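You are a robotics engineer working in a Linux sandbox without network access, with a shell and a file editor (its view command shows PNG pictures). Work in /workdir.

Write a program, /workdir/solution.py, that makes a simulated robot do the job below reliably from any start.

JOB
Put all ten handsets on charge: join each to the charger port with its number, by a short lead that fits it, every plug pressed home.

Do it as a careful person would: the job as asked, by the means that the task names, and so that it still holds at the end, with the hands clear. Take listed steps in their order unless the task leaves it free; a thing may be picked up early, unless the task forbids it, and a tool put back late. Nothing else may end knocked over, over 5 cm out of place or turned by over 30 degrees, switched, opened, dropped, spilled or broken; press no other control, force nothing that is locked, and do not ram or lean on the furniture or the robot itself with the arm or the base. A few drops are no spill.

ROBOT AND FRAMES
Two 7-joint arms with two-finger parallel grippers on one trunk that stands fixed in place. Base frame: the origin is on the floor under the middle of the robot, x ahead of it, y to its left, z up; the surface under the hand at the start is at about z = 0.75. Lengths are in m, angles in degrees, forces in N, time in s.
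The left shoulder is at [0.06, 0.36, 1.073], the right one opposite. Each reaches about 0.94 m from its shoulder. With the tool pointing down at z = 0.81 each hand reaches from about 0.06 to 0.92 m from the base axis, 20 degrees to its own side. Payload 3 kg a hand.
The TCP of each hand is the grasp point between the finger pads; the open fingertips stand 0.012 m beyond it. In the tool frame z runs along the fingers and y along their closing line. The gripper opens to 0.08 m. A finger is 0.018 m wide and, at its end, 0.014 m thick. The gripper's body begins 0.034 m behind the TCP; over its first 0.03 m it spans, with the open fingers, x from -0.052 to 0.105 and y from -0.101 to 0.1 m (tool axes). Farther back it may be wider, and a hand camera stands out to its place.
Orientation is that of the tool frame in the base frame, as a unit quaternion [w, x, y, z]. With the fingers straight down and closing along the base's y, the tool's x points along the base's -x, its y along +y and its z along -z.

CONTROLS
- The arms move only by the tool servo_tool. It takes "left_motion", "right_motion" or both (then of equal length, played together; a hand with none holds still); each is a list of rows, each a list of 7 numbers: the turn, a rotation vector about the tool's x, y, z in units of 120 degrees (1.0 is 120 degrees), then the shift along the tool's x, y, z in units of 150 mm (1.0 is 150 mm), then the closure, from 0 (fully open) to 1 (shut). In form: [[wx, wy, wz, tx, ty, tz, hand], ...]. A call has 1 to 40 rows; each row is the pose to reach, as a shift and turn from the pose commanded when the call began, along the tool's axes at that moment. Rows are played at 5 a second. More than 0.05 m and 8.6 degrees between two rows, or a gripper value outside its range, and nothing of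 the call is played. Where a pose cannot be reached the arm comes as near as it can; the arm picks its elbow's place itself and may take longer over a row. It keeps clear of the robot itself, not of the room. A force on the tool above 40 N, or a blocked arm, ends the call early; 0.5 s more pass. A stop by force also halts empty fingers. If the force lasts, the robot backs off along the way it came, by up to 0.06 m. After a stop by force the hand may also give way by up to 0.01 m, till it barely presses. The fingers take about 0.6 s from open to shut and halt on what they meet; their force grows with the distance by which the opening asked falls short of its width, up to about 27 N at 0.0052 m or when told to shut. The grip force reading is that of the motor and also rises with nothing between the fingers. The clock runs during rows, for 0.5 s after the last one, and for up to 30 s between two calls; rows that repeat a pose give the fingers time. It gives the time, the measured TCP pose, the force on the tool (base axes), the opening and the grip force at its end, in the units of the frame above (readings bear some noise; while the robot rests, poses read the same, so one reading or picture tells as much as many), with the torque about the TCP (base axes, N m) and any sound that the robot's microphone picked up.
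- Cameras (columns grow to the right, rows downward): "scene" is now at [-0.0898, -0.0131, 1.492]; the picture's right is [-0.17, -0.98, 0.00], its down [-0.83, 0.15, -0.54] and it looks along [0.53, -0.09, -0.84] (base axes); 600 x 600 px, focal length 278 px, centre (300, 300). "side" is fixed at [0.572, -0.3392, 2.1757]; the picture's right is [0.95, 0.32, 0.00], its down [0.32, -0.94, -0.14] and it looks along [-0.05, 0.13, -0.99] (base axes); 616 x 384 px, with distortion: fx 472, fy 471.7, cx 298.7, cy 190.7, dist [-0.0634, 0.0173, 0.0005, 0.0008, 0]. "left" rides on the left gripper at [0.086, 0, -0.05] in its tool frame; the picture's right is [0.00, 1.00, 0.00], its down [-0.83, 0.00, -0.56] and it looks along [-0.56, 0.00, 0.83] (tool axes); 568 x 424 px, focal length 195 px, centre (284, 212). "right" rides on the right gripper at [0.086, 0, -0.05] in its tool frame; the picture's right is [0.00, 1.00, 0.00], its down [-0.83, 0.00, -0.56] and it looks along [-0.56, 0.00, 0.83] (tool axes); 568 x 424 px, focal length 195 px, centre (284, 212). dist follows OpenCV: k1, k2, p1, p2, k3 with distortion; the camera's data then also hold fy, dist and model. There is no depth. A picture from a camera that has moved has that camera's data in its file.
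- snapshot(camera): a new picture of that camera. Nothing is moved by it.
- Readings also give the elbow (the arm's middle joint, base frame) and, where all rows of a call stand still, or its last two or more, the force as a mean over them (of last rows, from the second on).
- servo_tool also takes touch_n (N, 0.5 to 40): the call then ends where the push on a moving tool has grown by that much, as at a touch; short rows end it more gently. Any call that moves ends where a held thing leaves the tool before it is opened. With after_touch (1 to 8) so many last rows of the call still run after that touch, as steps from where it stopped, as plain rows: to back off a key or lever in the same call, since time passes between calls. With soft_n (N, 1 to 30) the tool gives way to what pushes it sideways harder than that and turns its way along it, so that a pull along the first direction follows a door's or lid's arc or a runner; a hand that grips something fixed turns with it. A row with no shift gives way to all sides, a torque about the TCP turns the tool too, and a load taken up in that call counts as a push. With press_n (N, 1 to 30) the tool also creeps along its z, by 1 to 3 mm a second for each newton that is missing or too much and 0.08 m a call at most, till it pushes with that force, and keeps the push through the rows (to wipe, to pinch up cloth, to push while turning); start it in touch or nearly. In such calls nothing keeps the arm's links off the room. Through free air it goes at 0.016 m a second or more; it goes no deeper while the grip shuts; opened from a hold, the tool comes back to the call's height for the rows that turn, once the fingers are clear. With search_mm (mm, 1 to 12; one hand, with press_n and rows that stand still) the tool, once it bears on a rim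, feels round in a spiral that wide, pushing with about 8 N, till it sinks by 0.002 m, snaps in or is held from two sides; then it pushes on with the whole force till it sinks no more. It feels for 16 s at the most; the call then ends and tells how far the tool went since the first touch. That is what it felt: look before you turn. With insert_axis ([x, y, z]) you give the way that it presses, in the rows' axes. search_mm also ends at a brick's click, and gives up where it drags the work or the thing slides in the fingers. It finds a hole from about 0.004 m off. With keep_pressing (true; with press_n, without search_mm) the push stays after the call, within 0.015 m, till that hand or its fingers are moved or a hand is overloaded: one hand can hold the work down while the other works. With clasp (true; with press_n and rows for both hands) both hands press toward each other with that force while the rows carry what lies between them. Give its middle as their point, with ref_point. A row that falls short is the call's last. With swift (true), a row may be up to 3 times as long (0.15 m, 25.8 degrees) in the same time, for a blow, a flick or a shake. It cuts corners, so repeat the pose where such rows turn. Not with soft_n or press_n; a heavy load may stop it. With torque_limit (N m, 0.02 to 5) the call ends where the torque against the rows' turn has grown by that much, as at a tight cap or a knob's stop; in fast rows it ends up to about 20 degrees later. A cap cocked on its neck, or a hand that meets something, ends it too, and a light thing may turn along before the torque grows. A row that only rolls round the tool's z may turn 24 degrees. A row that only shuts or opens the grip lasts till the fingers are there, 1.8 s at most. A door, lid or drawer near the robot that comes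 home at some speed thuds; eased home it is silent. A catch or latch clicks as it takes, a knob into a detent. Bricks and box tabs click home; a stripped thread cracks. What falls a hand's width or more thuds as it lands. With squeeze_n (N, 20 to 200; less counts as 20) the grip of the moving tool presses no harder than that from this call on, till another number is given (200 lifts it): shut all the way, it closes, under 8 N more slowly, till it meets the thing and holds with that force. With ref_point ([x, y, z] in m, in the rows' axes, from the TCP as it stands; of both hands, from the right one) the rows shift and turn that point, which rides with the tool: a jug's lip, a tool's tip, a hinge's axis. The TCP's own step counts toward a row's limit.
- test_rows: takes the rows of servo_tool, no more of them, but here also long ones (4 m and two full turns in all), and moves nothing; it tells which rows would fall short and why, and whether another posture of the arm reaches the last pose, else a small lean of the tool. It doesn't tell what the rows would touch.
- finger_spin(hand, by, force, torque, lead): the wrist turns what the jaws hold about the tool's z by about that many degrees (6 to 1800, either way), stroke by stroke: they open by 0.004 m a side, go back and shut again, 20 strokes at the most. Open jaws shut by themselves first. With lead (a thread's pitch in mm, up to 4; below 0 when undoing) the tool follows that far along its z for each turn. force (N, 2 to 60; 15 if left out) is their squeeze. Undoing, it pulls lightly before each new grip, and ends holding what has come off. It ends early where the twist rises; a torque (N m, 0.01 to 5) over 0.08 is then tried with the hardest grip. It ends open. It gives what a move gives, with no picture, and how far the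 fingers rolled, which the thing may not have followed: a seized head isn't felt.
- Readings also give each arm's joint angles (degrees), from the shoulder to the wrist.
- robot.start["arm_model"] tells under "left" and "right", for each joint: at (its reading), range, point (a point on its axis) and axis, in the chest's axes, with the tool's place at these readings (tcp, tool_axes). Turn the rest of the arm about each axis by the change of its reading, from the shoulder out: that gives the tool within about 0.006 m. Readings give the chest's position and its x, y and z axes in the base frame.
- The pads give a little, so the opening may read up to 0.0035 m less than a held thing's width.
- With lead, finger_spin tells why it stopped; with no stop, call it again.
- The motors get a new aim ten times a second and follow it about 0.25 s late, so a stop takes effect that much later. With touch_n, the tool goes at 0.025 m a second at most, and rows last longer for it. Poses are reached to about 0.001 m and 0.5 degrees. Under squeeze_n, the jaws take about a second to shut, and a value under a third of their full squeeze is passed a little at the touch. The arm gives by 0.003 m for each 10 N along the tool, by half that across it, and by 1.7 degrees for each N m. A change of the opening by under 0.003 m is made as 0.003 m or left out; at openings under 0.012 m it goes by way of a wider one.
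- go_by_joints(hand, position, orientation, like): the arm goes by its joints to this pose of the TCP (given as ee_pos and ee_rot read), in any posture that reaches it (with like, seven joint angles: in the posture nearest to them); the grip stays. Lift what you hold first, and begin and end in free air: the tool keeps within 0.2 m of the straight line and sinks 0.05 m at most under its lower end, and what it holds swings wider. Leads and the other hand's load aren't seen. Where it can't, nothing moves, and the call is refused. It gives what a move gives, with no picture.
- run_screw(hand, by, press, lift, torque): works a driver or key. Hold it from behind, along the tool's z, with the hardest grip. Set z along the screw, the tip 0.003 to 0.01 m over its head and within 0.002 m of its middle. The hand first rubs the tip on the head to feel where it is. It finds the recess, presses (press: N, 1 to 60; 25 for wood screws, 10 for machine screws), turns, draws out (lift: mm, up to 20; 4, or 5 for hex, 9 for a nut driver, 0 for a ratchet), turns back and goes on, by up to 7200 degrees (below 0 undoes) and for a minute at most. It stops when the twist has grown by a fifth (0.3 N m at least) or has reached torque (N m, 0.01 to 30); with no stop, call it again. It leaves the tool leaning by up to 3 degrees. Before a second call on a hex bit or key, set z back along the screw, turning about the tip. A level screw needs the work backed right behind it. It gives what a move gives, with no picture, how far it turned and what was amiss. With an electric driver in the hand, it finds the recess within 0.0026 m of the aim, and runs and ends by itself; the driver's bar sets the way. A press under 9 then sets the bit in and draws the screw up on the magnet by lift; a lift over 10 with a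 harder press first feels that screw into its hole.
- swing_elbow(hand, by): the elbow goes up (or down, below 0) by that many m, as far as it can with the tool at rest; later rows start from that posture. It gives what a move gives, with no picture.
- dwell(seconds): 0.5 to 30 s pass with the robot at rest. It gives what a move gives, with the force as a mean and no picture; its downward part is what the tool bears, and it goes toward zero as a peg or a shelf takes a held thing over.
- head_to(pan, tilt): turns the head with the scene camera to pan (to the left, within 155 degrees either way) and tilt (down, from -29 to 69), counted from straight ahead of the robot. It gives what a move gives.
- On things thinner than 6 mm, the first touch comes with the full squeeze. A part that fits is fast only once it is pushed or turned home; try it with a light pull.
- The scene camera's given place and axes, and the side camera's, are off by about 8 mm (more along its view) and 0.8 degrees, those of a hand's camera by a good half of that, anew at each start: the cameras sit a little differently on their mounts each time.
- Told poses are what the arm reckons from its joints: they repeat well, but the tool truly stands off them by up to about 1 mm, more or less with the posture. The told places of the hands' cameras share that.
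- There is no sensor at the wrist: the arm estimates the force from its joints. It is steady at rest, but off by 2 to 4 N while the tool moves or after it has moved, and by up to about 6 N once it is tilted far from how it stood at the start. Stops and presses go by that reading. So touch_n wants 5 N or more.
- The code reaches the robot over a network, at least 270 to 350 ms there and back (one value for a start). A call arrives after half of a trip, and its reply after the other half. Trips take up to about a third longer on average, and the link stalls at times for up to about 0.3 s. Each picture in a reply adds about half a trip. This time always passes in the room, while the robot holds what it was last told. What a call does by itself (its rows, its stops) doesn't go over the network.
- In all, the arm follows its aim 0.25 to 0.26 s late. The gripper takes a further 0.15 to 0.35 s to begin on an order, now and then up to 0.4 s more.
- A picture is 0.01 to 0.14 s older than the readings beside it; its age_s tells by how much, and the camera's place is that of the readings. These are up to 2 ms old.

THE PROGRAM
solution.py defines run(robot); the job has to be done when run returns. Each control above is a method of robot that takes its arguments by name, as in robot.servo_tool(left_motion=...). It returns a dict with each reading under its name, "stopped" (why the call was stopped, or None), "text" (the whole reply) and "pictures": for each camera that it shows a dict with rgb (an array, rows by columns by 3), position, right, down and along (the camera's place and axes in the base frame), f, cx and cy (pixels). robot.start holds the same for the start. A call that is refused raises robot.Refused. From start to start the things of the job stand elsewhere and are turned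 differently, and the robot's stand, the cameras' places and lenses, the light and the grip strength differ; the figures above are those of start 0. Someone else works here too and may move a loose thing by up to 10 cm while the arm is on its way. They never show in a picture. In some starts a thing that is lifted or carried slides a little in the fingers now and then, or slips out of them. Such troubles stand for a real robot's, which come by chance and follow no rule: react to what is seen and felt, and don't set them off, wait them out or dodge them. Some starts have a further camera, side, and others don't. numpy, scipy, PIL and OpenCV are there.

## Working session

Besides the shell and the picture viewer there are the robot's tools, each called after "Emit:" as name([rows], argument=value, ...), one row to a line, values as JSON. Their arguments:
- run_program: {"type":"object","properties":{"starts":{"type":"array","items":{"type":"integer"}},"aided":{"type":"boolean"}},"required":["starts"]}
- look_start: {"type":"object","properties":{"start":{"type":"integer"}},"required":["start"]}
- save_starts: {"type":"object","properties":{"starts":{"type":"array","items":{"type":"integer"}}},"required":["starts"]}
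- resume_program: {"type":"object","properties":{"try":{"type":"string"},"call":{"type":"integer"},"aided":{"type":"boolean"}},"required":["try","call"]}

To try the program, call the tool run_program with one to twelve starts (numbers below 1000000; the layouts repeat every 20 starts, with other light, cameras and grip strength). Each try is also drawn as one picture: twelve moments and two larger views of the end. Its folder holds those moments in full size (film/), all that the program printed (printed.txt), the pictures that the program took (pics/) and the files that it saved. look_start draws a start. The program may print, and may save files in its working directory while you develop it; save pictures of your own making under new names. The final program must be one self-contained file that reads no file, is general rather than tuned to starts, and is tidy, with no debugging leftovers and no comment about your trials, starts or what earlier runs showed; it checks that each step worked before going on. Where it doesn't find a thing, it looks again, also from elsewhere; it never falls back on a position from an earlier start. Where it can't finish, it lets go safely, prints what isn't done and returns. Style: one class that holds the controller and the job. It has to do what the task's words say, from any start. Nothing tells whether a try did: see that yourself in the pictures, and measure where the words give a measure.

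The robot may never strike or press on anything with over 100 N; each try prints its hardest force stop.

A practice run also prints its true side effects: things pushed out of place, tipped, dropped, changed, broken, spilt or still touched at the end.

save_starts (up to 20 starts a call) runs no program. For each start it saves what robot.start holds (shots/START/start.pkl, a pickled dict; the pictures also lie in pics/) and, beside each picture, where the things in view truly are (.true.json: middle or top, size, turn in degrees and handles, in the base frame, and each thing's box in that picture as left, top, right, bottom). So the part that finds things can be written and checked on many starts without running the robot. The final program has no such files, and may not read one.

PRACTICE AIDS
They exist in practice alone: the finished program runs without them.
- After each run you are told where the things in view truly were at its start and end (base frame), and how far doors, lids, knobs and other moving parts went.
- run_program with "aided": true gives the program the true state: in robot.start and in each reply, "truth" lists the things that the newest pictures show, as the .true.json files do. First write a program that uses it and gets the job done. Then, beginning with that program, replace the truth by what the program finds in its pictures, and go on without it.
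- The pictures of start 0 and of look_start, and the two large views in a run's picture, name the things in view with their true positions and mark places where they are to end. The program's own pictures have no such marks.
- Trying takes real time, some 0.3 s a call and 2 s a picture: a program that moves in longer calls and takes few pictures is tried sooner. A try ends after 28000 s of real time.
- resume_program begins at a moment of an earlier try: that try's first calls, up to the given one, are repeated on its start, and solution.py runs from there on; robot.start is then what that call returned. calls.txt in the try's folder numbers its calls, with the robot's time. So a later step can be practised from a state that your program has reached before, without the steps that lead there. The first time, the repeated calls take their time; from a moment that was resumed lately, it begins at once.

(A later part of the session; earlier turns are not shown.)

```bash
cd /workdir && cat src/a_head.py src/b_vision.py
```

```text
"""Put ten handsets on charge, each joined to the charger port with its number.

A lead is fetched to the clear strip in front of the charger. Each of its plugs is then picked up by one
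hand, passed to the other so that it points along the fingers, and pressed home. Lengths are in m.
"""
from types import SimpleNamespace as Thing

import cv2
import numpy as np
from scipy.optimize import least_squares
from scipy.spatial.transform import Rotation

HANDS = ('left', 'right')
OTHER = {'left': 'right', 'right': 'left'}
SIDE = {'left': 1, 'right': -1}
X, Y, Z = np.eye(3)

TABLE = 0.75                    # height of the table top
COUNT, PITCH = 10, 0.038        # ports and rack slots, both numbered from the left
PORT_Z = 0.779                  # height of the charger's top
SOCKET_BACK = 0.077             # the handsets' sockets lie this far behind the ports
SOCKET_Z = {'white': 0.902, 'black': 0.874}     # by the colour of the lead that fits
HOLES = {'wide': (0.0125, 0.005), 'white': (0.009, 0.004), 'black': (0.0036, 0.0036)}     # along x and y

# Plugs: length, width and thickness of the body, then of the metal tip.
PLUGS = {'wide': (0.024, 0.016, 0.008, 0.009, 0.012, 0.0045),
         'white': (0.021, 0.012, 0.0065, 0.007, 0.0083, 0.0025),
         'black': (0.024, 0.011, 0.008, 0.009, 0.003, 0.003)}

COLOURS = ('white', 'black')
CABLE_STEP = 0.005

OPEN = 0.08
CAMERA_AT = np.array([0.086, 0.0, -0.05])       # a hand's camera, in its tool frame
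CAMERA_AXES = np.array([[0.0, -0.8262, -0.5634], [1.0, 0.0, 0.0], [0.0, -0.5634, 0.8262]])
PADS_AT = np.array([[-0.0046, -0.0476, 0.0048], [-0.0046, 0.0476, 0.0048]])     # the open fingers' dark pads


# ---------------------------------------------------------------- geometry

def unit(v):
    v = np.asarray(v, float)
    return v / np.linalg.norm(v)


def turn(axis, degrees):
    return Rotation.from_rotvec(unit(axis) * np.radians(degrees)).as_matrix()


def heading(degrees):
    return np.array([np.cos(np.radians(degrees)), np.sin(np.radians(degrees)), 0.0])


def frame(z, x):
    """The tool orientation with the fingers along z and the camera's side toward x."""
    z = unit(z)
    x = unit(np.asarray(x, float) - z * np.dot(x, z))
    return np.column_stack([x, np.cross(z, x), z])


def angle_between(R, S):
    return np.degrees(np.arccos(np.clip((np.trace(R.T @ S) - 1) / 2, -1, 1)))


def grid(*axes):
    return np.stack(np.meshgrid(*axes, indexing='ij'), -1).reshape(-1, len(axes))


def tool(yaw, lean=0.0):
    """Fingers down with the camera's side toward the heading yaw; lean tips the wrist toward that side."""
    side = heading(yaw)
    return frame(-Z * np.cos(np.radians(lean)) - side * np.sin(np.radians(lean)), side)


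def camera_pose(eye, yaw, lean):
    R = tool(yaw, lean)
    return np.asarray(eye, float) - R @ CAMERA_AT, R


# ---------------------------------------------------------------- vision

def project(view, points):
    q = (np.asarray(points) - view.p) @ view.R
    return q[..., :2] / np.maximum(q[..., 2:], 1e-3) * view.f + view.c


def sample(image, pixels, border=0):
    flat = np.asarray(pixels, np.float32).reshape(-1, 2)
    padded = np.resize(flat, (-(-len(flat) // 1024), 1024, 2))
    values = cv2.remap(image, padded, None, cv2.INTER_LINEAR, borderValue=(border,) * 4)
    return values.reshape(-1, *image.shape[2:])[:len(flat)].reshape(pixels.shape[:-1] + image.shape[2:])


def find_pads(rgb):
    """Pixel centres of the two dark finger pads against a plain ground, or None."""
    grey = cv2.GaussianBlur(rgb.astype(np.float32).mean(2), (0, 0), 0.7)
    top, blobs, square = 245, [], np.ones((5, 5))
    for left, right in ((120, 250), (318, 448)):
        window = grey[top:372, left:right]
        smooth = cv2.blur(window, (15, 15))
        core = np.unravel_index(smooth.argmin(), smooth.shape)
        dark = window < 0.6 * smooth[core] + 0.4 * np.median(window)
        labels = cv2.connectedComponents(cv2.morphologyEx(dark.astype(np.uint8), cv2.MORPH_OPEN, square))[1]
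        blob = cv2.morphologyEx((labels == labels[core]).astype(np.uint8), cv2.MORPH_CLOSE, square)
        rows, columns = np.nonzero(blob)
        blobs.append((columns.mean() + left, rows.mean() + top, len(rows)))
    (u0, v0, n0), (u1, v1, n1) = blobs
    sound = abs(v0 - v1) < 6 and abs(n0 - n1) < 0.15 * n0 and 0.033 < n0 / (u1 - u0) ** 2 < 0.056
    return np.array([[u0, v0], [u1, v1]]) if sound else None


def plan_view(view, low, high, z, step):
    """The picture laid flat on the plane at height z: rows run along x, columns along y."""
    xs, ys = np.arange(low[0], high[0], step), np.arange(low[1], high[1], step)
    points = grid(xs, ys, [z]).reshape(len(xs), len(ys), 3)
    pixels = project(view, points).astype(np.float32)
    rgb = cv2.remap(view.rgb, pixels, None, cv2.INTER_CUBIC)
    seen = cv2.remap(view.clear, pixels, None, cv2.INTER_NEAREST) > 0
    return Thing(rgb=rgb, seen=seen, points=points, low=np.array(low[:2], float), step=step, eye=view.p)


def at(plan, image, points, border=0):
    return sample(image, ((points[..., :2] - plan.low) / plan.step)[..., ::-1], border)


def mark_leads(plan):
    """Give the plan its marks: how white, how black and how unlike the table each point is."""
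    rgb = plan.rgb.copy()
    rgb[~plan.seen] = np.median(rgb[plan.seen], 0)
    scale = plan.step / 0.002
    ground = cv2.medianBlur(cv2.resize(rgb, None, fx=scale, fy=scale, interpolation=cv2.INTER_AREA), 29)
    ground = np.log(cv2.resize(ground.astype(np.float32), rgb.shape[1::-1]) + 8)
    change = np.log(cv2.GaussianBlur(rgb.astype(np.float32), (0, 0), 0.6) + 8) - ground
    bluer = change[..., 2] - change[..., :2].mean(2)
    black = np.clip((-change.mean(2) - 0.3) / 0.45, 0, 1)
    light = np.clip((change[..., 2] + 0.2) / 0.2, 0, 1)
    reach = np.ones((round(0.025 / plan.step) | 1,) * 2)
    peak = cv2.dilate(cv2.GaussianBlur(bluer * light * plan.seen, (0, 0), 0.0012 / plan.step), reach)
    neutral = np.clip((bluer / np.clip(cv2.blur(peak, reach.shape), 0.09, 0.3) - 0.25) / 0.5, 0, 1)
    white = neutral * light
    plan.marks = np.dstack([white, black, np.maximum(neutral, black)]) * plan.seen[..., None].astype(np.float32)


def plug_pattern(kind, on_edge, colour):
    """Sample points (along, across; from the middle of the body), their weight for each mark, and how far
    each moves outward when the plug is seen aslant and shows its sides."""
    length, width, thick, tip, tip_width, tip_thick = np.array(PLUGS[kind]) * 1000
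    if on_edge:
        width, thick, tip_width, tip_thick = thick, width, tip_thick, tip_width
    end, half, tip_half, own = length / 2, width / 2, tip_width / 2, COLOURS.index(colour)

    def band(u0, u1, v0, v1, mark, weight, spread):
        us = np.linspace(u0, u1, max(2, round((u1 - u0) / 3.5) + 1))
        vs = np.linspace(v0, v1, max(2, round((v1 - v0) / 2.5) + 1))
        points = grid(us, np.r_[-vs, vs])
        weights = np.tile(np.eye(3)[mark] * weight / len(points), (len(points), 1))
        return points / 1000, weights, np.sign(points) * spread / 2000

    parts = [band(1 - end, end - 1, 0.5, half - 0.7, own, 0.35, (0, 0)),
             band(1 - end, end - 1, half - 2, half - 0.7, own, 0.3, (0, thick)),
             band(0.7 - end, 2.5 - end, 0.5, half - 0.7, own, 0.08, (thick, 0)),
             band(-end - 22, -end - 1, 0.1, 0.7, own, 0.15, (0, 0)),
             band(end + 1, end + tip - 0.7, 0.1, max(tip_half - 1, 0.3), 2, 0.12, (tip_thick, 0)),
             band(-end, end, half + 0.7, half + 3, own, -0.6, (0, thick)),
             band(-end - 6, -end - 0.7, 3.5, max(half, 5), own, -0.3, (thick, 0)),
             band(-end - 22, -end - 8, 4.5, 7, own, -0.1, (0, 0)),
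             band(end + tip + 0.7, end + tip + 4, 0.1, half, own, -0.25, (tip_thick, 0)),
             band(end + 0.7, end + tip, tip_half + 1.5, half + 2, own, -0.1, (thick, tip_thick))]
    return [np.vstack(column) for column in zip(*parts)]


def placed(poses, offsets):
    """Where points given along and across a thing lie, for each of its poses (x, y, heading in degrees)."""
    c, s = np.cos(np.radians(poses[:, 2:])), np.sin(np.radians(poses[:, 2:]))
    u, v = offsets[..., 0], offsets[..., 1]
    return np.stack([poses[:, :1] + c * u - s * v, poses[:, 1:2] + s * u + c * v], -1)


def find_plugs(plan, shapes, least=0.5):
    """The plugs of these shapes (kind, on edge, colour) in a marked plan, best match first."""
    found = []
    stride, size = round(0.003 / plan.step), round(0.005 / plan.step) | 1
    for kind, on_edge, colour in shapes:
        offsets, weights, spread = plug_pattern(kind, on_edge, colour)
        height = PLUGS[kind][1 if on_edge else 2] / 2

        def rate(poses):
            slant = (poses[:, :2] - plan.eye[:2]) / (plan.eye[2] - TABLE)
            own_slant = placed(np.c_[0 * slant, -poses[:, 2]], slant[:, None])
            points = placed(poses, offsets + spread * np.abs(own_slant))
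            points = points + slant[:, None] * (height + TABLE - plan.points[0, 0, 2])
            return at(plan, plan.marks, points).reshape(len(poses), -1) @ weights.ravel()

        solid = cv2.blur(plan.marks[..., COLOURS.index(colour)], (size, size))[::stride, ::stride]
        seeds = plan.points[::stride, ::stride][solid > 0.72][:1500, :2]
        if not len(seeds):
            continue
        poses = [np.c_[seeds, np.full(len(seeds), yaw)] for yaw in range(0, 360, 15)]
        poses, scores = np.vstack(poses), np.concatenate([rate(p) for p in poses])
        for _ in range(16):
            if not len(poses) or scores.max() < least - 0.15:
                break
            pose = poses[scores.argmax()]
            far = np.linalg.norm(poses[:, :2] - pose[:2], axis=1) > 0.008
            poses, scores = poses[far], scores[far]
            trials = [pose, pose + [0, 0, 180]]
            for reach in (1.5, 0.7, 0.3):
                moves = grid(*[np.arange(-2, 3)] * 3) * [0.001, 0.001, 3] * reach
                trials = [(t + moves)[rate(t + moves).argmax()] for t in trials]
            results = rate(np.array(trials))
            x, y, yaw = trials[results.argmax()]
            middle = np.array([x, y, TABLE + height])
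            found.append(Thing(kind=kind, on_edge=on_edge, colour=colour, score=results.max(), yaw=yaw % 360,
                               middle=middle, face=middle + heading(yaw) * PLUGS[kind][0] / 2, plan=plan))
    kept = []
    for plug in sorted(found, key=lambda p: -p.score):
        if plug.score > least and all(np.linalg.norm(plug.middle - k.middle) > 0.011 for k in kept):
            plug.cable = follow_cable(plan, plug)
            kept.append(plug)
    return kept


def follow_cable(plan, plug):
    """Poses (x, y, heading) every CABLE_STEP along the cable from a plug's rear, as far as it can be followed."""
    mark = np.ascontiguousarray(plan.marks[..., COLOURS.index(plug.colour)])
    ahead = np.arange(1, 7) * 0.002
    line, flanks = grid(ahead, [0]), grid(ahead, [-0.005, 0.005])
    rear = plug.middle - heading(plug.yaw) * (PLUGS[plug.kind][0] / 2 + 0.004)
    pose, path, misses = np.array([*rear[:2], plug.yaw + 180]), [], 0
    bends = np.arange(-30, 31, 5)
    while len(path) < 45 and misses < 3:
        poses = pose + np.outer(bends, [0, 0, 1])
        scores = at(plan, mark, placed(poses, line)).mean(1) - 0.5 * at(plan, mark, placed(poses, flanks)).mean(1)
        best = (scores - 0.004 * np.abs(bends)).argmax()
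        pose = poses[best] + heading(poses[best, 2]) * CABLE_STEP
        misses = misses + 1 if scores[best] < 0.22 else 0
        path.append(pose)
    return np.reshape(path[:len(path) - misses], (-1, 3))


def find_edge(view, starts, direction):
    """How far from a row of points the table ends in this direction: where its yellow gives way."""
    steps, span = np.arange(0, 0.32, 0.002), 14
    pixels = project(view, starts + steps[:, None, None] * direction)
    log = np.log(sample(view.rgb, pixels).astype(float) + 8)
    yellow = np.median(log[..., :2].mean(2) - log[..., 2] + 0.1 * log.mean(2), axis=1)
    weights = np.arange(1, span + 1) / span
    falls = np.correlate(yellow, np.r_[weights, -weights[::-1]] / weights.sum())
    first = np.argmax(falls > 0.6 * falls.max())
    return steps[span + first + falls[first:first + span].argmax()] - 0.001


def table_likeness(plan):
    """1 where the plan is about as light and as yellow as the table, 0 where it is far darker or greyer."""
    log = np.log(cv2.GaussianBlur(plan.rgb.astype(np.float32), (0, 0), 1.0) + 8)
    light, yellow = log.mean(2), log[..., :2].mean(2) - log[..., 2]
    ahead = plan.seen & (np.abs(plan.points[..., :2] - [0.48, -0.1]) < [0.2, 0.35]).all(2)
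    table = ahead & (light > np.median(light[ahead]))
    return np.minimum(np.clip((light - np.median(light[table]) + 0.8) / 0.35, 0, 1),
                      np.clip((yellow - np.median(yellow[table]) + 0.18) / 0.1, 0, 1))


def find_charger(view):
    """Rough (x, y, heading in degrees) of the middle of the row of ports: a dark bar on the light table."""
    plan = plan_view(view, (0.1, -0.7), (0.9, 0.5), (TABLE + PORT_Z) / 2, 0.002)
    light = table_likeness(plan)
    end = PITCH * (COUNT - 1) / 2 + 0.025
    along, deep = np.linspace(-end + 0.01, end - 0.01, 16), [-0.02, -0.008, 0.004]
    pairs = [(grid([-0.045, -0.034], along), grid([-0.022, 0.008], along))]
    pairs += [(grid(deep, [s * (end + 0.006), s * (end + 0.03)]), grid(deep, [s * (end - 0.006), s * (end - 0.03)]))
              for s in (-1, 1)]

    def rate(poses):
        steps = np.array([at(plan, light, placed(poses, outer)).mean(1) - at(plan, light, placed(poses, inner)).mean(1)
                          for outer, inner in pairs])
        return steps.min(0) + 0.5 * steps.mean(0)

    poses = grid(np.arange(0.3, 0.7, 0.006), np.arange(-0.35, 0.15, 0.008), np.arange(-12, 13, 3))
    poses = poses[rate(poses).argmax()] + grid(*[np.arange(-4, 5)] * 3) * [0.0015, 0.002, 0.5]
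    scores = rate(poses)
    return poses[scores.argmax()] if scores.max() > 0.7 else None


def hole_plan(view, low, high, z, kind):
    """A plan whose score tells how much darker a hole of this kind would be there than each of its four sides."""
    plan = plan_view(view, low, high, z, 0.0004)
    light = np.log(plan.rgb.max(2).astype(np.float32) + 12)
    half_x, half_y = np.array(HOLES[kind]) / 2
    x, y = np.meshgrid(*[np.arange(-24, 25) * plan.step] * 2, indexing='ij')

    def mean(area):
        return cv2.filter2D(light, -1, area.astype(np.float32) / area.sum())

    sides = [mean((s * u > a) & (s * u < a + 0.0016) & (np.abs(v) < b))
             for u, v, a, b in ((x, y, half_x, 0.7 * half_y), (y, x, half_y, 0.8 * half_x)) for s in (-1, 1)]
    inside = mean((np.abs(x) < half_x - 0.0004) & (np.abs(y) < half_y - 0.0005))
    score = 0.6 * np.min(sides, 0) + 0.4 * np.mean(sides, 0) - inside
    plan.score = cv2.GaussianBlur(score, (0, 0), 1.5) * plan.seen
    return plan


def best_hole(plan, point, reach):
    """The best scoring point of a hole plan within reach of point, and its score (0 on the window's border)."""
    offsets = grid(*[np.linspace(-reach, reach, 41)] * 2)
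    scores = at(plan, plan.score, point[:2] + offsets)
    offset = offsets[scores.argmax()]
    return np.r_[point[:2] + offset, plan.points[0, 0, 2]], scores.max() * (np.abs(offset).max() < reach)


def port_row():
    return np.c_[np.zeros(COUNT), PITCH * ((COUNT - 1) / 2 - np.arange(COUNT))]


def find_ports(view, rough):
    """Sightings (index, point) of the charger's ports near a rough (x, y, heading)."""
    plan = hole_plan(view, rough[:2] - [0.08, 0.22], rough[:2] + [0.08, 0.22], PORT_Z, 'wide')
    blurred = cv2.GaussianBlur(np.clip(plan.score, 0, 0.3), (0, 0), 2)
    poses = rough + grid(np.arange(-0.012, 0.0125, 0.001), np.arange(-0.018, 0.0185, 0.001), np.arange(-5, 5.1, 0.25))
    rows = placed(poses, port_row())
    row = rows[at(plan, blurred, rows).sum(1).argmax()]
    holes = [best_hole(plan, point, 0.003) for point in row]
    return [(i, point) for i, (point, score) in enumerate(holes) if score > 0.08]
```

```bash
cd /workdir && cat src/c_kin.py src/d_ctl.py dev/dbg.py dev/off.py dev/s1.py
```

```text
# ---------------------------------------------------------------- arms

def arm_chain(model, chest):
    axes = np.array(model['axis'], float)
    return Thing(at=np.radians(model['at']), limits=np.array(model['range'], float),
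                 points=np.array(model['point']) + chest, axes=axes / np.linalg.norm(axes, axis=1)[:, None],
                 tcp=np.array(model['tcp']) + chest, R=np.array(model['tool_axes'], float).T)


def forward(arm, q):
    """The tool's pose, and each joint's point and axis, at the joint angles q (radians)."""
    R, t, points, axes = np.eye(3), np.zeros(3), [], []
    for point, axis, change in zip(arm.points, arm.axes, q - arm.at):
        points.append(R @ point + t)
        axes.append(R @ axis)
        R = R @ cv2.Rodrigues(axis * change)[0]
        t = points[-1] - R @ point
    return R @ arm.tcp + t, R @ arm.R, np.array(points), np.array(axes)


def camera_yaw(hand, R):
    """How far the camera's side is turned from the arm's own side toward the robot, in degrees."""
    x, z = R[:, 0], R[:, 2]
    x = x - (z - Z) * x[2] / (z[2] - 1)
    return np.degrees(np.arctan2(-x[0], SIDE[hand] * x[1]))


def posture(arm, hand, pose):
    """The elbow-up joint angles (degrees) and joint points for a tool pose, or None where there are none."""
    p, R = pose
    swing = np.degrees(np.arctan2(SIDE[hand] * (arm.points[0, 1] - p[1]), p[0] - arm.points[0, 0]))
    q = np.radians([0.8 * swing, 0, 0.2 * swing, 130, 0, 55, camera_yaw(hand, R) - 90 + swing])
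    for _ in range(25):
        tcp, axes_now, points, axes = forward(arm, q)
        miss = np.r_[p - tcp, 0.3 * cv2.Rodrigues(R @ axes_now.T)[0].ravel()]
        if np.linalg.norm(miss) < 5e-4:
            return np.degrees(q), points
        J = np.vstack([np.cross(axes, tcp - points).T, 0.3 * axes.T])
        step = J.T @ np.linalg.solve(J @ J.T + 2e-4 * np.eye(6), miss)
        q = q + step * min(1, 0.4 / np.abs(step).max())
    return None


class Setback(Exception):
    """A step didn't work; the job may try it again."""


class ChargingJob:
    """The controller of both arms, and the job that they do."""

    def __init__(self, robot):
        self.robot = robot
        self.state = dict(robot.start)
        chest = np.array(self.state['chest position'])
        self.arms = {hand: arm_chain(self.state['arm_model'][hand], chest) for hand in HANDS}
        self.opening = {hand: OPEN for hand in HANDS}
        self.mount = {hand: np.zeros(6) for hand in HANDS}      # each camera's true place, less the told one

    # ------------------------------------------------------------ controller

    def call(self, control, **arguments):
        reply = getattr(self.robot, control)(**arguments)
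        self.state.update(reply)
        return reply

    def pose(self, hand):
        w, x, y, z = self.state[hand + '_ee_rot']
        return np.array(self.state[hand + '_ee_pos'], float), Rotation.from_quat([x, y, z, w]).as_matrix()

    def width(self, hand):
        return self.state[hand + '_gripper_width']

    def row(self, hand, p, R):
        p0, R0 = self.pose(hand)
        spin = np.degrees(Rotation.from_matrix(R0.T @ R).as_rotvec()) / 120
        return [float(v) for v in (*spin, *(R0.T @ (p - p0) / 0.15), 1 - self.opening[hand] / OPEN)]

    def trace(self, hand, way, step):
        """One pose for each row along straight lines through the poses of way."""
        poses = [self.pose(hand)]
        for p, R, *own_step in way:
            p0, R0 = poses[-1]
            spin = Rotation.from_matrix(R0.T @ R).as_rotvec()
            count = int(max(np.linalg.norm(p - p0) / (own_step or [step])[0], angle_between(R0, R) / 8.2)) + 1
            poses += [(p0 + (p - p0) * i / count, R0 @ Rotation.from_rotvec(spin * i / count).as_matrix())
                      for i in range(1, count + 1)]
        return poses[1:]

    def move(self, ways, step=0.047, **options):
        """Move each hand through its poses (p, R), or (p, R, step) for a slower stretch. Gives the last reply."""
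        traces = {hand: self.trace(hand, way, step) for hand, way in ways.items()}
        length = max(map(len, traces.values()))
        traces = {hand: poses + poses[-1:] * (length - len(poses)) for hand, poses in traces.items()}
        while length:
            count = min(length, 40)
            for hand, poses in traces.items():
                turned = [angle_between(self.pose(hand)[1], R) > 150 for _, R in poses[:count]]
                count = turned.index(True) if any(turned) else count
            rows = {hand + '_motion': [self.row(hand, *pose) for pose in poses[:count]]
                    for hand, poses in traces.items()}
            reply = self.call('servo_tool', **rows, **options)
            if reply['stopped']:
                break
            traces, length = {hand: poses[count:] for hand, poses in traces.items()}, length - count
        return reply

    def grip(self, hand, opening):
        self.opening[hand] = opening
        self.move({hand: [self.pose(hand)]})
        return self.width(hand)

    def look(self, hand):
        picture = self.call('snapshot', camera=hand)['pictures'][hand]
        R = np.column_stack([picture['right'], picture['down'], picture['along']])
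        view = Thing(rgb=picture['rgb'], f=picture['f'], c=np.array([picture['cx'], picture['cy']]) - 0.5,
                     p=np.array(picture['position']) + R @ self.mount[hand][:3],
                     R=R @ Rotation.from_rotvec(self.mount[hand][3:]).as_matrix(), hand=hand)
        p, R = self.pose(hand)
        fingertips = project(view, p + R @ [0.011, 0, 0.013])[1]
        view.clear = np.zeros(view.rgb.shape[:2], np.uint8)
        view.clear[2:int(fingertips) - 2, 2:-2] = 1
        return view


import pickle, time
class Dbg(ChargingJob):
    def __init__(s, robot):
        s.logf = open('log.txt', 'w'); s.n = 0; s.t0 = time.time(); s.tag = ''
        super().__init__(robot)
    def log(s, *a):
        with np.printoptions(precision=4, suppress=True, linewidth=200):
            print(*a, file=s.logf, flush=True)
    def call(s, control, **kw):
        r = super().call(control, **kw); s.n += 1
        hs = [h for h in HANDS if h + '_motion' in kw or kw.get('hand') == h]
        txt = r.get('text', '')
        extra = [l for l in txt.split('\n') if 'heard' in l or 'first touch' in l]
        s.log('#%d t=%.1f real=%d %s' % (s.n, s.state['t'], time.time() - s.t0, control),
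              {k: (len(v) if 'motion' in k else v) for k, v in kw.items() if k not in ('position', 'orientation', 'like', 'insert_axis')},
              *['| %s p=%s w=%.4f F=%s q=%s' % (h[0], s.state[h + '_ee_pos'], s.width(h), s.state[h + '_force'], np.round(s.state[h + '_joint angles']).astype(int).tolist()) for h in hs],
              'STOP ' + r['stopped'] if r.get('stopped') else '', *extra)
        return r
    def look(s, hand):
        v = super().look(hand)
        pickle.dump(dict(vars(v), rgb=None, clear=int(v.clear[:, 100].sum()), tool=s.pose(hand), tag=s.tag, mount=s.mount[hand]), open('v%04d.pkl' % s.n, 'wb'))
        return v
import pickle,glob,json,time,sys
exec(open('/workdir/src/a_head.py').read()+open('/workdir/src/b_vision.py').read())
np.set_printoptions(precision=4,suppress=True,linewidth=170)
def load(s,n): return pickle.load(open(glob.glob(f'/workdir/runs/009_start{s}/{n}_*.pkl')[0],'rb'))
def mkview(d,fix=np.zeros(6),top=262):
    R=np.column_stack([d['right'],d['down'],d['along']]); clear=np.zeros(d['rgb'].shape[:2],np.uint8); clear[2:top,2:-2]=1
    return Thing(rgb=d['rgb'],p=np.array(d['position'])+R@fix[:3],R=R@Rotation.from_rotvec(fix[3:6]).as_matrix(),f=d['f']*(1+(fix[6] if len(fix)>6 else 0)),c=np.array([d['cx']-.5,d['cy']-.5]),clear=clear)
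def truth(s):
    out={}
    for f in glob.glob(f'/workdir/shots/{s}/pics/*.true.json'):
        t=json.load(open(f)); t=t if isinstance(t,list) else t['things']
        for x in t:
            if 'plug' in x['name']: out[tuple(x['centre'])]=x
    return list(out.values())
ALL=[(k,e,c) for c in('white','black') for k in('wide',c) for e in(False,True)]
def draw(plan,plugs,z=1.0):
    im=cv2.resize(plan.rgb,None,fx=z,fy=z)
    for p in plugs:
        L,w,t,tip=PLUGS[p.kind][:4]; h=(t if p.on_edge else w)/2+0.002
        o=np.array([[0,h],[tip+0.002,0],[0,-h],[-L,-h],[-L,h]])
        q=((placed(np.array([[*p.face[:2],p.yaw]]),o)[0]-plan.low)/plan.step)[:,::-1]*z
        col=(255,0,0) if p.kind=='wide' else (0,0,255)
        cv2.polylines(im,[np.round(q*8).astype(np.int32)],True,col,1,cv2.LINE_AA,3)
        if len(p.cable): cv2.polylines(im,[np.round((p.cable[:,:2]-plan.low)[:,::-1]/plan.step*z*8).astype(np.int32)],False,(0,200,0),1,cv2.LINE_AA,3)
        cv2.putText(im,'%d%s'%(p.score*100,'e' if p.on_edge else ''),tuple(int(v) for v in q[3]+[6,0]),0,0.35,col,1)
    return im
import os
def views(d,tag=None,hand=None):
    out=[]
    F=sorted(glob.glob(f'/workdir/runs/{d}/v*.pkl'))
    G=sorted([g for g in glob.glob(f'/workdir/runs/{d}/pics/*.png') if g.endswith(('left.png','right.png'))],key=lambda g:int(os.path.basename(g).split('_')[0]))[-len(F):]
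    for f,g in zip(F,G):
        v=Thing(**pickle.load(open(f,'rb'))); n=int(f[-8:-4]); v.n=n
        if (tag and v.tag not in tag.split()) or (hand and v.hand!=hand): continue
        v.file=g; v.rgb=cv2.imread(g)[...,::-1].copy(); c=np.zeros(v.rgb.shape[:2],np.uint8); c[2:v.clear+2,2:-2]=1; v.clear=c
        out.append(v)
    return out
def tile(ims,cols,out='/workdir/tmp/m.png',z=1):
    h=max(i.shape[0] for i in ims);w=max(i.shape[1] for i in ims); W=np.zeros((h*-(-len(ims)//cols),w*cols,3),np.uint8)
    for k,i in enumerate(ims): W[k//cols*h:k//cols*h+i.shape[0],k%cols*w:k%cols*w+i.shape[1]]=i
    cv2.imwrite(out,cv2.resize(W[...,::-1],None,fx=z,fy=z,interpolation=cv2.INTER_AREA if z<1 else cv2.INTER_CUBIC))

import copy
def fixed(v,fix):
    w=copy.copy(v); w.p=v.p+v.R@fix[:3]; w.R=v.R@Rotation.from_rotvec(fix[3:6]).as_matrix(); return w

def run(robot):
    j = Dbg(robot)
    park = {h: (np.array([0.36, SIDE[h] * 0.36, 1.33]), tool(180)) for h in HANDS}
    j.move({h: [park[h]] for h in HANDS})
    for h in HANDS:
        j.tag = 'pads'; j.log(find_pads(j.look(h).rgb))
    j.move({'right': [camera_pose([0.42, -0.12, 1.15], 180, -20)]})
    j.tag = 'coarse'; c = find_charger(j.look('right')); print(c)
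    x, y, _ = c
    for h in ('right', 'left'):
        sg = SIDE[h]
        for dy, yaw in ((-0.11 * sg, 180), (0, 180), (0, 180 - sg * 70), (0.12 * sg, 180)):
            j.tag = 'high'
            j.move({h: [camera_pose([x + 0.03, y + dy, 1.025], yaw, -15)]}); j.look(h)
        j.tag = 'front'; j.move({h: [camera_pose([x - 0.07, y + sg * 0.28, 1.01], 180, -20)]}); j.look(h)
        j.tag = 'back'; j.move({h: [camera_pose([x + 0.10, y + sg * 0.28, 1.0], 180, 0)]}); j.look(h)
        j.tag = 'centre'; j.move({h: [camera_pose([x - 0.1, y + sg * 0.1, 1.03], 180, -20), camera_pose([x - 0.1, y, 1.02], 180, -20)]}); j.look(h)
        j.tag = 'low'; j.move({h: [(np.array([x - 0.06, y + 0.05, 0.95]), tool(180, 20)), (np.array([x - 0.02, y + 0.05, 0.85]), tool(180, 20))]}); j.look(h)
        j.move({h: [(np.array([x - 0.06, y + 0.05, 1.0]), tool(180))]})
        if h == 'right':
            q = Rotation.from_matrix(park[h][1]).as_quat()
            j.call('go_by_joints', hand=h, position=park[h][0].tolist(), orientation=[q[3], q[0], q[1], q[2]], like=posture(j.arms[h], h, park[h])[0].tolist())
    j.move({'left': [(np.array([0.45, -0.05, 1.05]), tool(180))], 'right': [(np.array([0.47, -0.33, 1.05]), frame([0, 1, -0.5], [-1, 0, 0]))]})
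    j.tag = 'hand'; j.look('right')
```

```bash
cd /workdir && cat tmp/v6.py; echo ------; cat tmp/v7.py; echo -----; cat dev/base.py; cat dev/e5.py dev/e6.py dev/e7.py; ls runs; ls runs/010_start2
```

```text
exec(open('/workdir/dev/off.py').read())
import copy
def fixed(v,fix):
    w=copy.copy(v); w.p=v.p+v.R@fix[:3]; w.R=v.R@Rotation.from_rotvec(fix[3:6]).as_matrix(); w.f=v.f*(1+(fix[6] if len(fix)>6 else 0)); return w
def padpts(v,pad): p,R=v.tool; return p+np.array([[pad[0],-pad[1],pad[2]],pad])@R.T
D=[]
for s in(2,5,6,9,10,11):
    d=f'010_start{s}'; rough=find_charger(views(d,'coarse')[0])
    for h in HANDS:
        pv=views(d,'pads',h)[0]; px=find_pads(pv.rgb)
        f=least_squares(lambda x:np.r_[(project(fixed(pv,x),padpts(pv,PAD_AT))-px).ravel()/0.5,x/[.005,.005,.007,.007,.007,.007]],np.zeros(6)).x
        obs=[]
        for v in views(d,'high centre low front',h):
            w=fixed(v,f); P=find_ports(w,rough)
            obs+=[(v,i,project(w,p)) for i,p in P if abs(p[1]-w.p[1])<0.16]
            if len(P)>3:
                e=np.array([p[:2]-port_row()[i] for i,p in P]); 
                if s in(2,11): print(s,h,v.tag,len(P),np.median(e,0),e.std(0)*1000)
        D.append((s,h,pv,px,f,rough,obs))
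pickle.dump(D,open('tmp/ba.pkl','wb'))
def res(x,freef):
    pad=x[:3]; z=x[3]; pitch=x[4]; out=[]
    for k,(s,h,pv,px,f,rough,obs) in enumerate(D):
        fix=x[5+7*k:12+7*k]; st=x[5+7*len(D)+3*k:][:3]
        row=placed(st[None],port_row()*pitch/PITCH)[0]; W={}
        out.append((project(fixed(pv,fix),padpts(pv,pad))-px).ravel()/0.4)
        for v,i,u in obs:
            if id(v) not in W: W[id(v)]=fixed(v,fix)
            out.append((project(W[id(v)],np.r_[row[i],z])-u)/0.5)
        out.append(fix/[.005,.005,.008,.008,.008,.008,freef])
    return np.concatenate(out)
for freef in(1e-5,0.05):
    x0=np.r_[PAD_AT,PORT_Z,PITCH,np.concatenate([np.r_[d[4],0] for d in D]),np.concatenate([d[5] for d in D])]
    r=least_squares(res,x0,args=(freef,),loss='soft_l1',x_scale='jac',max_nfev=25); x=r.x
    print('pad',x[:3],'z',x[3],'pitch %.5f'%x[4],'rms',np.median(np.abs(r.fun)),r.cost)
    for k,d in enumerate(D): print(d[0],d[1][0],(x[5+7*k:12+7*k]*[1000,1000,1000,57.3,57.3,57.3,100]).round(1),x[5+7*len(D)+3*k:][:3],len(d[6]))
------
exec(open('/workdir/dev/off.py').read())
BA={(2,'l'):[-4.1,-4.4,-4.9,-0.1,0.6,0.5],(2,'r'):[0.9,2.1,-1.8,0.3,-0.6,0.2],(5,'l'):[-1,-0.2,6.2,0.2,0.4,0],(5,'r'):[1.2,-0.3,-2.8,0,-0.4,-0.3],(6,'l'):[0.3,-3.2,12.4,0,0.1,-0.1],(6,'r'):[-1.3,-1.9,-0.6,-0.1,-0.2,0.1],(9,'l'):[-2.5,-1.8,-0.9,0.3,0.2,-0.1],(9,'r'):[7,0.1,-5.6,0.1,-0.3,-0.5],(10,'l'):[-3.6,-4.4,4.1,-0.4,-0.1,0],(10,'r'):[1.9,0.8,-2.3,-0.2,0.2,0.2],(11,'l'):[-2.8,-1.3,2.7,0.3,0.5,0],(11,'r'):[2.3,-0.5,-4.3,-0.2,-0.5,-0.1]}
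ST={2:(0.481,-0.103),5:(0.4317,-0.153),6:(0.4317,-0.153),9:(0.4317,-0.153),10:(0.4317,-0.153),11:(0.4317,-0.203)}
def cal(s,tag,h=None): return [fixed(v,np.array(BA[s,v.hand[0]])/[1000,1000,1000,57.3,57.3,57.3]) for v in views(f'010_start{s}',tag,h)]
if __name__=='__main__':
  ims=[];E=[]
  for s,(x,y) in ST.items():
    v=cal(s,'coarse')[0]; T=truth(s)
    O=np.array([x,y,TABLE]); ends=np.r_[np.linspace(-0.45,-0.3,12),np.linspace(0.3,0.45,12)]
    print(s,'%.3f %.3f %.3f'%(-0.08-find_edge(v,O+grid([-0.08],np.linspace(-0.3,0.3,24),[0]),-X),0.13+find_edge(v,O+grid([0.13],ends,[0]),X),-0.35-find_edge(v,O+grid(np.linspace(-0.17,0.23,24),[-0.35],[0]),-Y)),end=' ')
    for v in cal(s,'front back'):
        sg=SIDE[v.hand]; u0,u1=(-0.192,0.1) if v.tag=='front' else (0.05,0.265); v0,v1=sorted((sg*0.08,sg*0.47))
        t=time.time(); plan=plan_view(v,(x+u0,y+v0),(x+u1,y+v1),0.754,0.001)
        U=plan.points-[x,y,0]; plan.seen&=~((U[...,0]>-0.03)&(U[...,0]<0.125)&(np.abs(U[...,1])<0.215))
        mark_leads(plan); P=find_plugs(plan,[a for a in ALL if not a[1]]); print(round(time.time()-t,1),end=' ')
        ims.append(draw(plan,P))
        for p in P:
            for t in T:
                e=p.face-heading(p.yaw)*(0.0115 if p.kind!='white' else 0.011)-t['centre']
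                if np.linalg.norm(e)<0.01: E.append([p.kind=='wide','wide' in t['name'],p.colour=='white',e@heading(p.yaw)*1000,e@heading(p.yaw+90)*1000,p.score])
    print()
  E=np.array(E); print('wrong kind',(E[:,0]!=E[:,1]).sum(),len(E))
  for k in(0,1):
    for c in(0,1): m=(E[:,1]==k)&(E[:,2]==c); print(k,c,m.sum(),E[m,3:].mean(0),E[m,3:].std(0))
  tile([np.vstack(ims[i:i+2]) for i in range(0,len(ims),2)],6,z=0.82)
-----
import time, json, pickle
import numpy as np
import cv2
from scipy.spatial.transform import Rotation as Rot

def unit(v):
    v=np.asarray(v,float); return v/np.linalg.norm(v)
def frame(z,x):
    z=unit(z); x=np.asarray(x,float); x=unit(x-z*(x@z)); return np.column_stack([x,np.cross(z,x),z])
def rot(axis,deg): return Rot.from_rotvec(unit(axis)*np.radians(deg)).as_matrix()
DOWN=frame([0,0,-1],[-1,0,0])
class Base:
    def __init__(s,robot):
        s.r=robot; s.last=robot.start; s.grip={h:1-s.last[h+'_gripper_width']/0.08 for h in('left','right')}
        for h in s.grip: s.grip[h]=float(np.clip(s.grip[h],0,1))
        s.n=0; s.t0=time.time()
    def pose(s,h):
        q=s.last[h+'_ee_rot']
        return np.array(s.last[h+'_ee_pos'],float),Rot.from_quat([q[1],q[2],q[3],q[0]]).as_matrix()
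    def rows(s,h,way,n=None,step=0.04,turn=8.0,grip=None):
        p0,R0=s.pose(h); out=[]; pa,Ra=p0,R0
        g=s.grip[h] if grip is None else grip
        for p,R in way:
            p=np.asarray(p,float); rv=Rot.from_matrix(Ra.T@R).as_rotvec()
            k=n or max(1,int(np.ceil(max(np.linalg.norm(p-pa)/step,np.degrees(np.linalg.norm(rv))/turn))))
            for i in range(1,k+1):
                pi=pa+(p-pa)*i/k; Ri=Ra@Rot.from_rotvec(rv*i/k).as_matrix()
                out.append(list(np.degrees(Rot.from_matrix(R0.T@Ri).as_rotvec())/120)+list(R0.T@(pi-p0)/0.15)+[g])
            pa,Ra=p,R
        return [[float(x) for x in r] for r in out]
    def call(s,name,**kw):
        t=time.time()
        r=getattr(s.r,name)(**kw)
        s.last={**s.last,**r}
        print(f"[{name} sim {r.get('t')} real {time.time()-t:.1f}] stopped={r.get('stopped')} pics={list(r.get('pictures',{}) or {})}")
        return r
    def move(s,h,*way,grip=None,step=0.04,turn=8.0,**kw):
        if grip is not None: s.grip[h]=grip
        rows=s.rows(h,way,step=step,turn=turn)
        r=s.call('servo_tool',**{h+'_motion':rows},**kw)
        p,R=s.pose(h)
        print('   ',h,len(rows),'err mm',np.round((p-way[-1][0])*1000,1),'deg',round(np.degrees(Rot.from_matrix(R.T@way[-1][1]).magnitude()),2),'F',r[h+'_force'],'w',r[h+'_gripper_width'],'q',r[h+'_joint angles'])
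        return r
    def snap(s,cam,name=None):
        r=s.call('snapshot',camera=cam)
        p=r['pictures'][cam]; s.n+=1
        d=dict(p); d['reading']={k:v for k,v in s.last.items() if k not in('pictures','arm_model')}
        pickle.dump(d,open(f'{name or s.n}_{cam}.pkl','wb'))
        return p
CAM_P=np.array([0.086,0,-0.05]); CAM_R=np.column_stack([[0,1,0],[-0.8265,0,-0.563],[-0.563,0,0.8265]])
def look(eye,target,up):
    """tool pose that puts the camera at eye, looking at target, with the picture's top toward up"""
    eye=np.array(eye,float); al=unit(np.array(target)-eye); dn=-np.array(up,float); dn=unit(dn-al*(dn@al))
    R=np.column_stack([np.cross(dn,al),dn,al])@CAM_R.T
    R=frame(R[:,2],R[:,0])
    return eye-R@CAM_P,R
def plugframe(a,t):
    a=unit(a); t=np.asarray(t,float); t=unit(t-a*(t@a)); return np.column_stack([a,np.cross(t,a),t])
def both(b,ways,grips=None,step=0.04,turn=8.0,**kw):
    rows={}
    for h,w in ways.items():
        if grips and h in grips: b.grip[h]=grips[h]
        rows[h]=b.rows(h,w,step=step,turn=turn)
    n=max(len(r) for r in rows.values())
    r=b.call('servo_tool',**{h+'_motion':v+[v[-1]]*(n-len(v)) for h,v in rows.items()},**kw)
    for h,w in ways.items():
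        p,R=b.pose(h)
        print('   ',h,n,'err mm',np.round((p-w[-1][0])*1000,1),'deg',round(np.degrees(Rot.from_matrix(R.T@w[-1][1]).magnitude()),2),'F',r[h+'_force'],'w',r[h+'_gripper_width'],'q',r[h+'_joint angles'])
    return r
def show(b,idx):
    t=b.last.get('truth') or []
    for i in idx:
        if i<len(t): print('   TRUTH',{k:t[i].get(k) for k in('name','centre','yaw','tilt')})
def handover(b,A,B,o,sA,sB,phi,hA=0.009):
    sg=1 if A=='left' else -1
    P=plugframe([0,sg,-1],[0,sg,1]); a,w,t=P.T; X=np.array([1.,0,0])
    RA=frame(-t,a); pA=o+a*sA+t*hA
    f=np.radians(phi); RB=frame(a*np.cos(f)+X*np.sin(f),-X); pB=o+a*sB-RB[:,2]*0.012
    both(b,{A:[(pA,RA)],B:[(pB-a*0.06+X*0.0+[0,0,0.02],RB)]},grips={B:0.5})
    b.snap(B)
    b.move(B,(pB-a*0.03-X*0.04,RB),(pB-a*0.012-X*0.04,RB),(pB-a*0.012,RB),step=0.015)
    b.snap(B)
    b.move(B,(pB,RB),step=0.004)
    b.snap(B);b.snap(A)
    r=b.move(B,(pB,RB),grip=1);print(r['left_force'],r['right_force'])
    b.snap(B)
    r=b.move(A,(pA,RA),grip=0.55);print(r[B+'_gripper_width'])
    b.move(A,(pA+a*0.02,RA),(pA+a*0.02+t*0.04,RA),step=0.02)
    b.snap(B);b.snap(A)
    return RB.T@(o-pB),RB.T@P
def run(robot):
    b=Base(robot); A,B='left','right'
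    b.move(B,([0.42,-0.35,1.05],DOWN))
    b.move(A,look([0.38,-0.09,0.93],[0.38,-0.09,0.75],[-1,0,0]),grip=0)
    b.snap(A)
    b.move(A,look([0.30,-0.0,0.86],[0.385,-0.096,0.75],[-1,1,-1]),grip=0)
    b.snap(A);show(b,[10,11])
def run(robot):
    b=Base(robot); A,B='left','right'
    c=np.array([0.385,-0.096,0.754]); a=np.array([np.cos(np.radians(124)),np.sin(np.radians(124)),0])
    o=c+a*0.011
    R=frame([0,0,-1],a); g=o+a*0.002+[0,0,0.009]
    b.move(A,(g+[-0.02,0.02,0.1],R),(g+[0,0,0.02],R),grip=0.6)
    b.snap(A)
    b.move(A,(g,R),step=0.005)
    r=b.move(A,(g,R),grip=1); w=r[A+'_gripper_width']
    b.snap(A);show(b,[10,11])
    b.move(A,(g+[0,0,0.03],R),([0.38,-0.05,0.90],frame([0,0,-1],[0,1,0])),step=0.02)
    b.snap(A);b.snap('scene');show(b,[10,11])
    oh,Ph=handover(b,A,B,np.array([0.42,-0.08,0.96]),0.002,-0.010,0)
    b.snap('scene');show(b,[10,11])
    R=DOWN if w>0.009 else frame([0,0,-1],[0,-1,0])
    port=np.array([0.5585,-0.1215,0.903])
    at=lambda dz,d=(0,0): (port+[d[0],d[1],0.007+dz]-R@oh,R)
    b.move(A,([0.40,0.15,1.02],frame([0,-1,-1],[0,1,-1])))
    b.move(B,([0.48,-0.1,1.0],R),at(0.04),step=0.025)
    b.snap(B);b.snap('scene')
    b.move(B,at(0.004),step=0.01)
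    b.snap(B);show(b,[10,11])
    row=[0,0,0,0,0,0,1]
    r=b.call('servo_tool',right_motion=[row]*10,press_n=15,search_mm=5)
    print(r['text'][-500:])
    b.snap(B);show(b,[10,11])
    p,Rn=b.pose(B);print('face',p+Rn@oh)
    r=b.move(B,(p,Rn),grip=0.7)
    b.move(B,(p-Rn[:,2]*0.05,Rn),(p-Rn[:,2]*0.12,Rn),step=0.02)
    b.snap(B);b.snap('scene');show(b,[10,11])
def run(robot):
    b=Base(robot)
    park={'left':([0.40,0.30,1.05],DOWN),'right':([0.42,-0.36,1.05],DOWN)}
    both(b,{h:[park[h]] for h in park})
    b.snap('scene')
    for h,sg,y in(('right',-1,-0.40),('left',1,0.12)):
        b.move(h,([0.42,-0.1,1.0],DOWN));b.snap(h)
        b.move(h,look([0.42,-0.1,1.05],[0.47,-0.1,0.75],[-1,0,0]));b.snap(h)
        b.move(h,look([0.40,-0.2,1.05],[0.47,-0.13,0.75],[-1,-1,0]));b.snap(h)
        b.move(h,look([0.40,0.0,1.05],[0.47,-0.07,0.75],[-1,1,0]));b.snap(h)
        b.move(h,look([0.48,-0.1+sg*0.12,1.05],[0.48,-0.1,0.75],[0,sg,0]));b.snap(h)
        b.move(h,look([0.45,y,1.03],[0.45,y,0.75],[0,sg,0]));b.snap(h)
        b.move(h,park[h])
002_start1
003_start0
004_start0
005_start0
006_start0
007_start0
008_start0
009_start1
009_start13
009_start3
009_start4
009_start7
009_start8
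010_start10
010_start11
010_start2
010_start5
010_start6
010_start9
calls.txt
film
film.png
log.txt
pics
printed.txt
solution.py
v0002.pkl
v0003.pkl
v0005.pkl
v0007.pkl
v0009.pkl
v0011.pkl
v0013.pkl
v0015.pkl
v0017.pkl
v0019.pkl
v0021.pkl
v0025.pkl
v0027.pkl
v0029.pkl
v0031.pkl
v0033.pkl
v0035.pkl
v0037.pkl
v0039.pkl
v0042.pkl
```

View /workdir/start0/pics/000_scene.png

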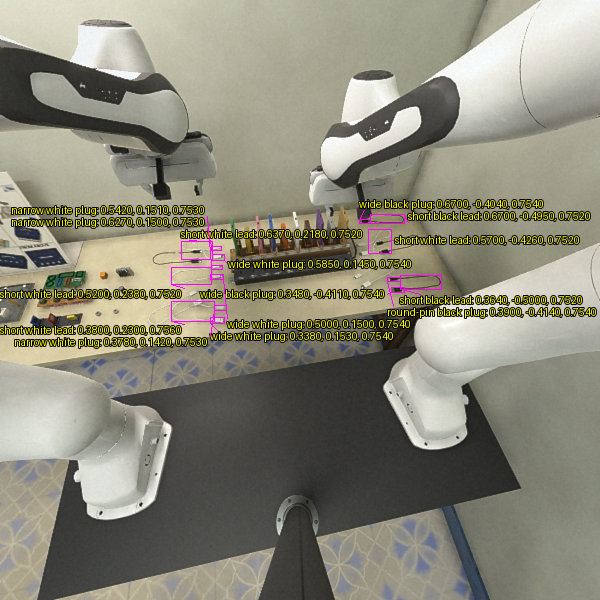

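View /workdir/start0/pics/000_right.png

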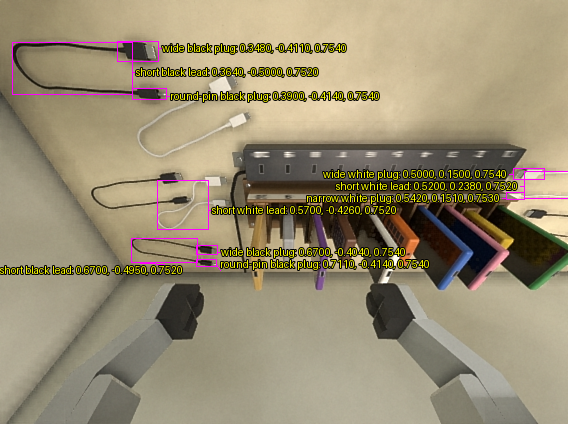

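```bash
cd /workdir && python3 tmp/v7.py && ls shots/3 shots/3/pics
```

```text
2 -0.195 0.263 -0.633 0.7 0.9 1.0 0.8 
5 -0.279 0.263 -0.559 0.7 0.6 0.7 0.6 
6 -0.195 0.265 -0.557 0.7 0.7 0.7 0.4 
9 -0.195 0.265 -0.561 0.5 0.5 1.0 0.7 
10 -0.193 0.265 -0.543 0.9 0.9 1.1 0.7 
11 -0.193 0.265 -0.517 0.9 0.9 0.6 0.8 
wrong kind 1 63
0 0 12 [-0.9548 -0.2311  0.8167] [0.7694 0.7619 0.0548]
0 1 21 [-0.0752 -0.2517  0.8206] [0.8691 0.8521 0.0603]
1 0 12 [-1.3665 -0.1622  0.8247] [1.7903 0.8152 0.057 ]
1 1 18 [-0.0303 -0.2323  0.8378] [0.9189 0.9554 0.0408]
shots/3:
pics
start.pkl

shots/3/pics:
000_left.json
000_left.png
000_left.true.json
000_right.json
000_right.png
000_right.true.json
000_scene.json
000_scene.png
000_scene.true.json
000_side.json
000_side.png
000_side.true.json
```

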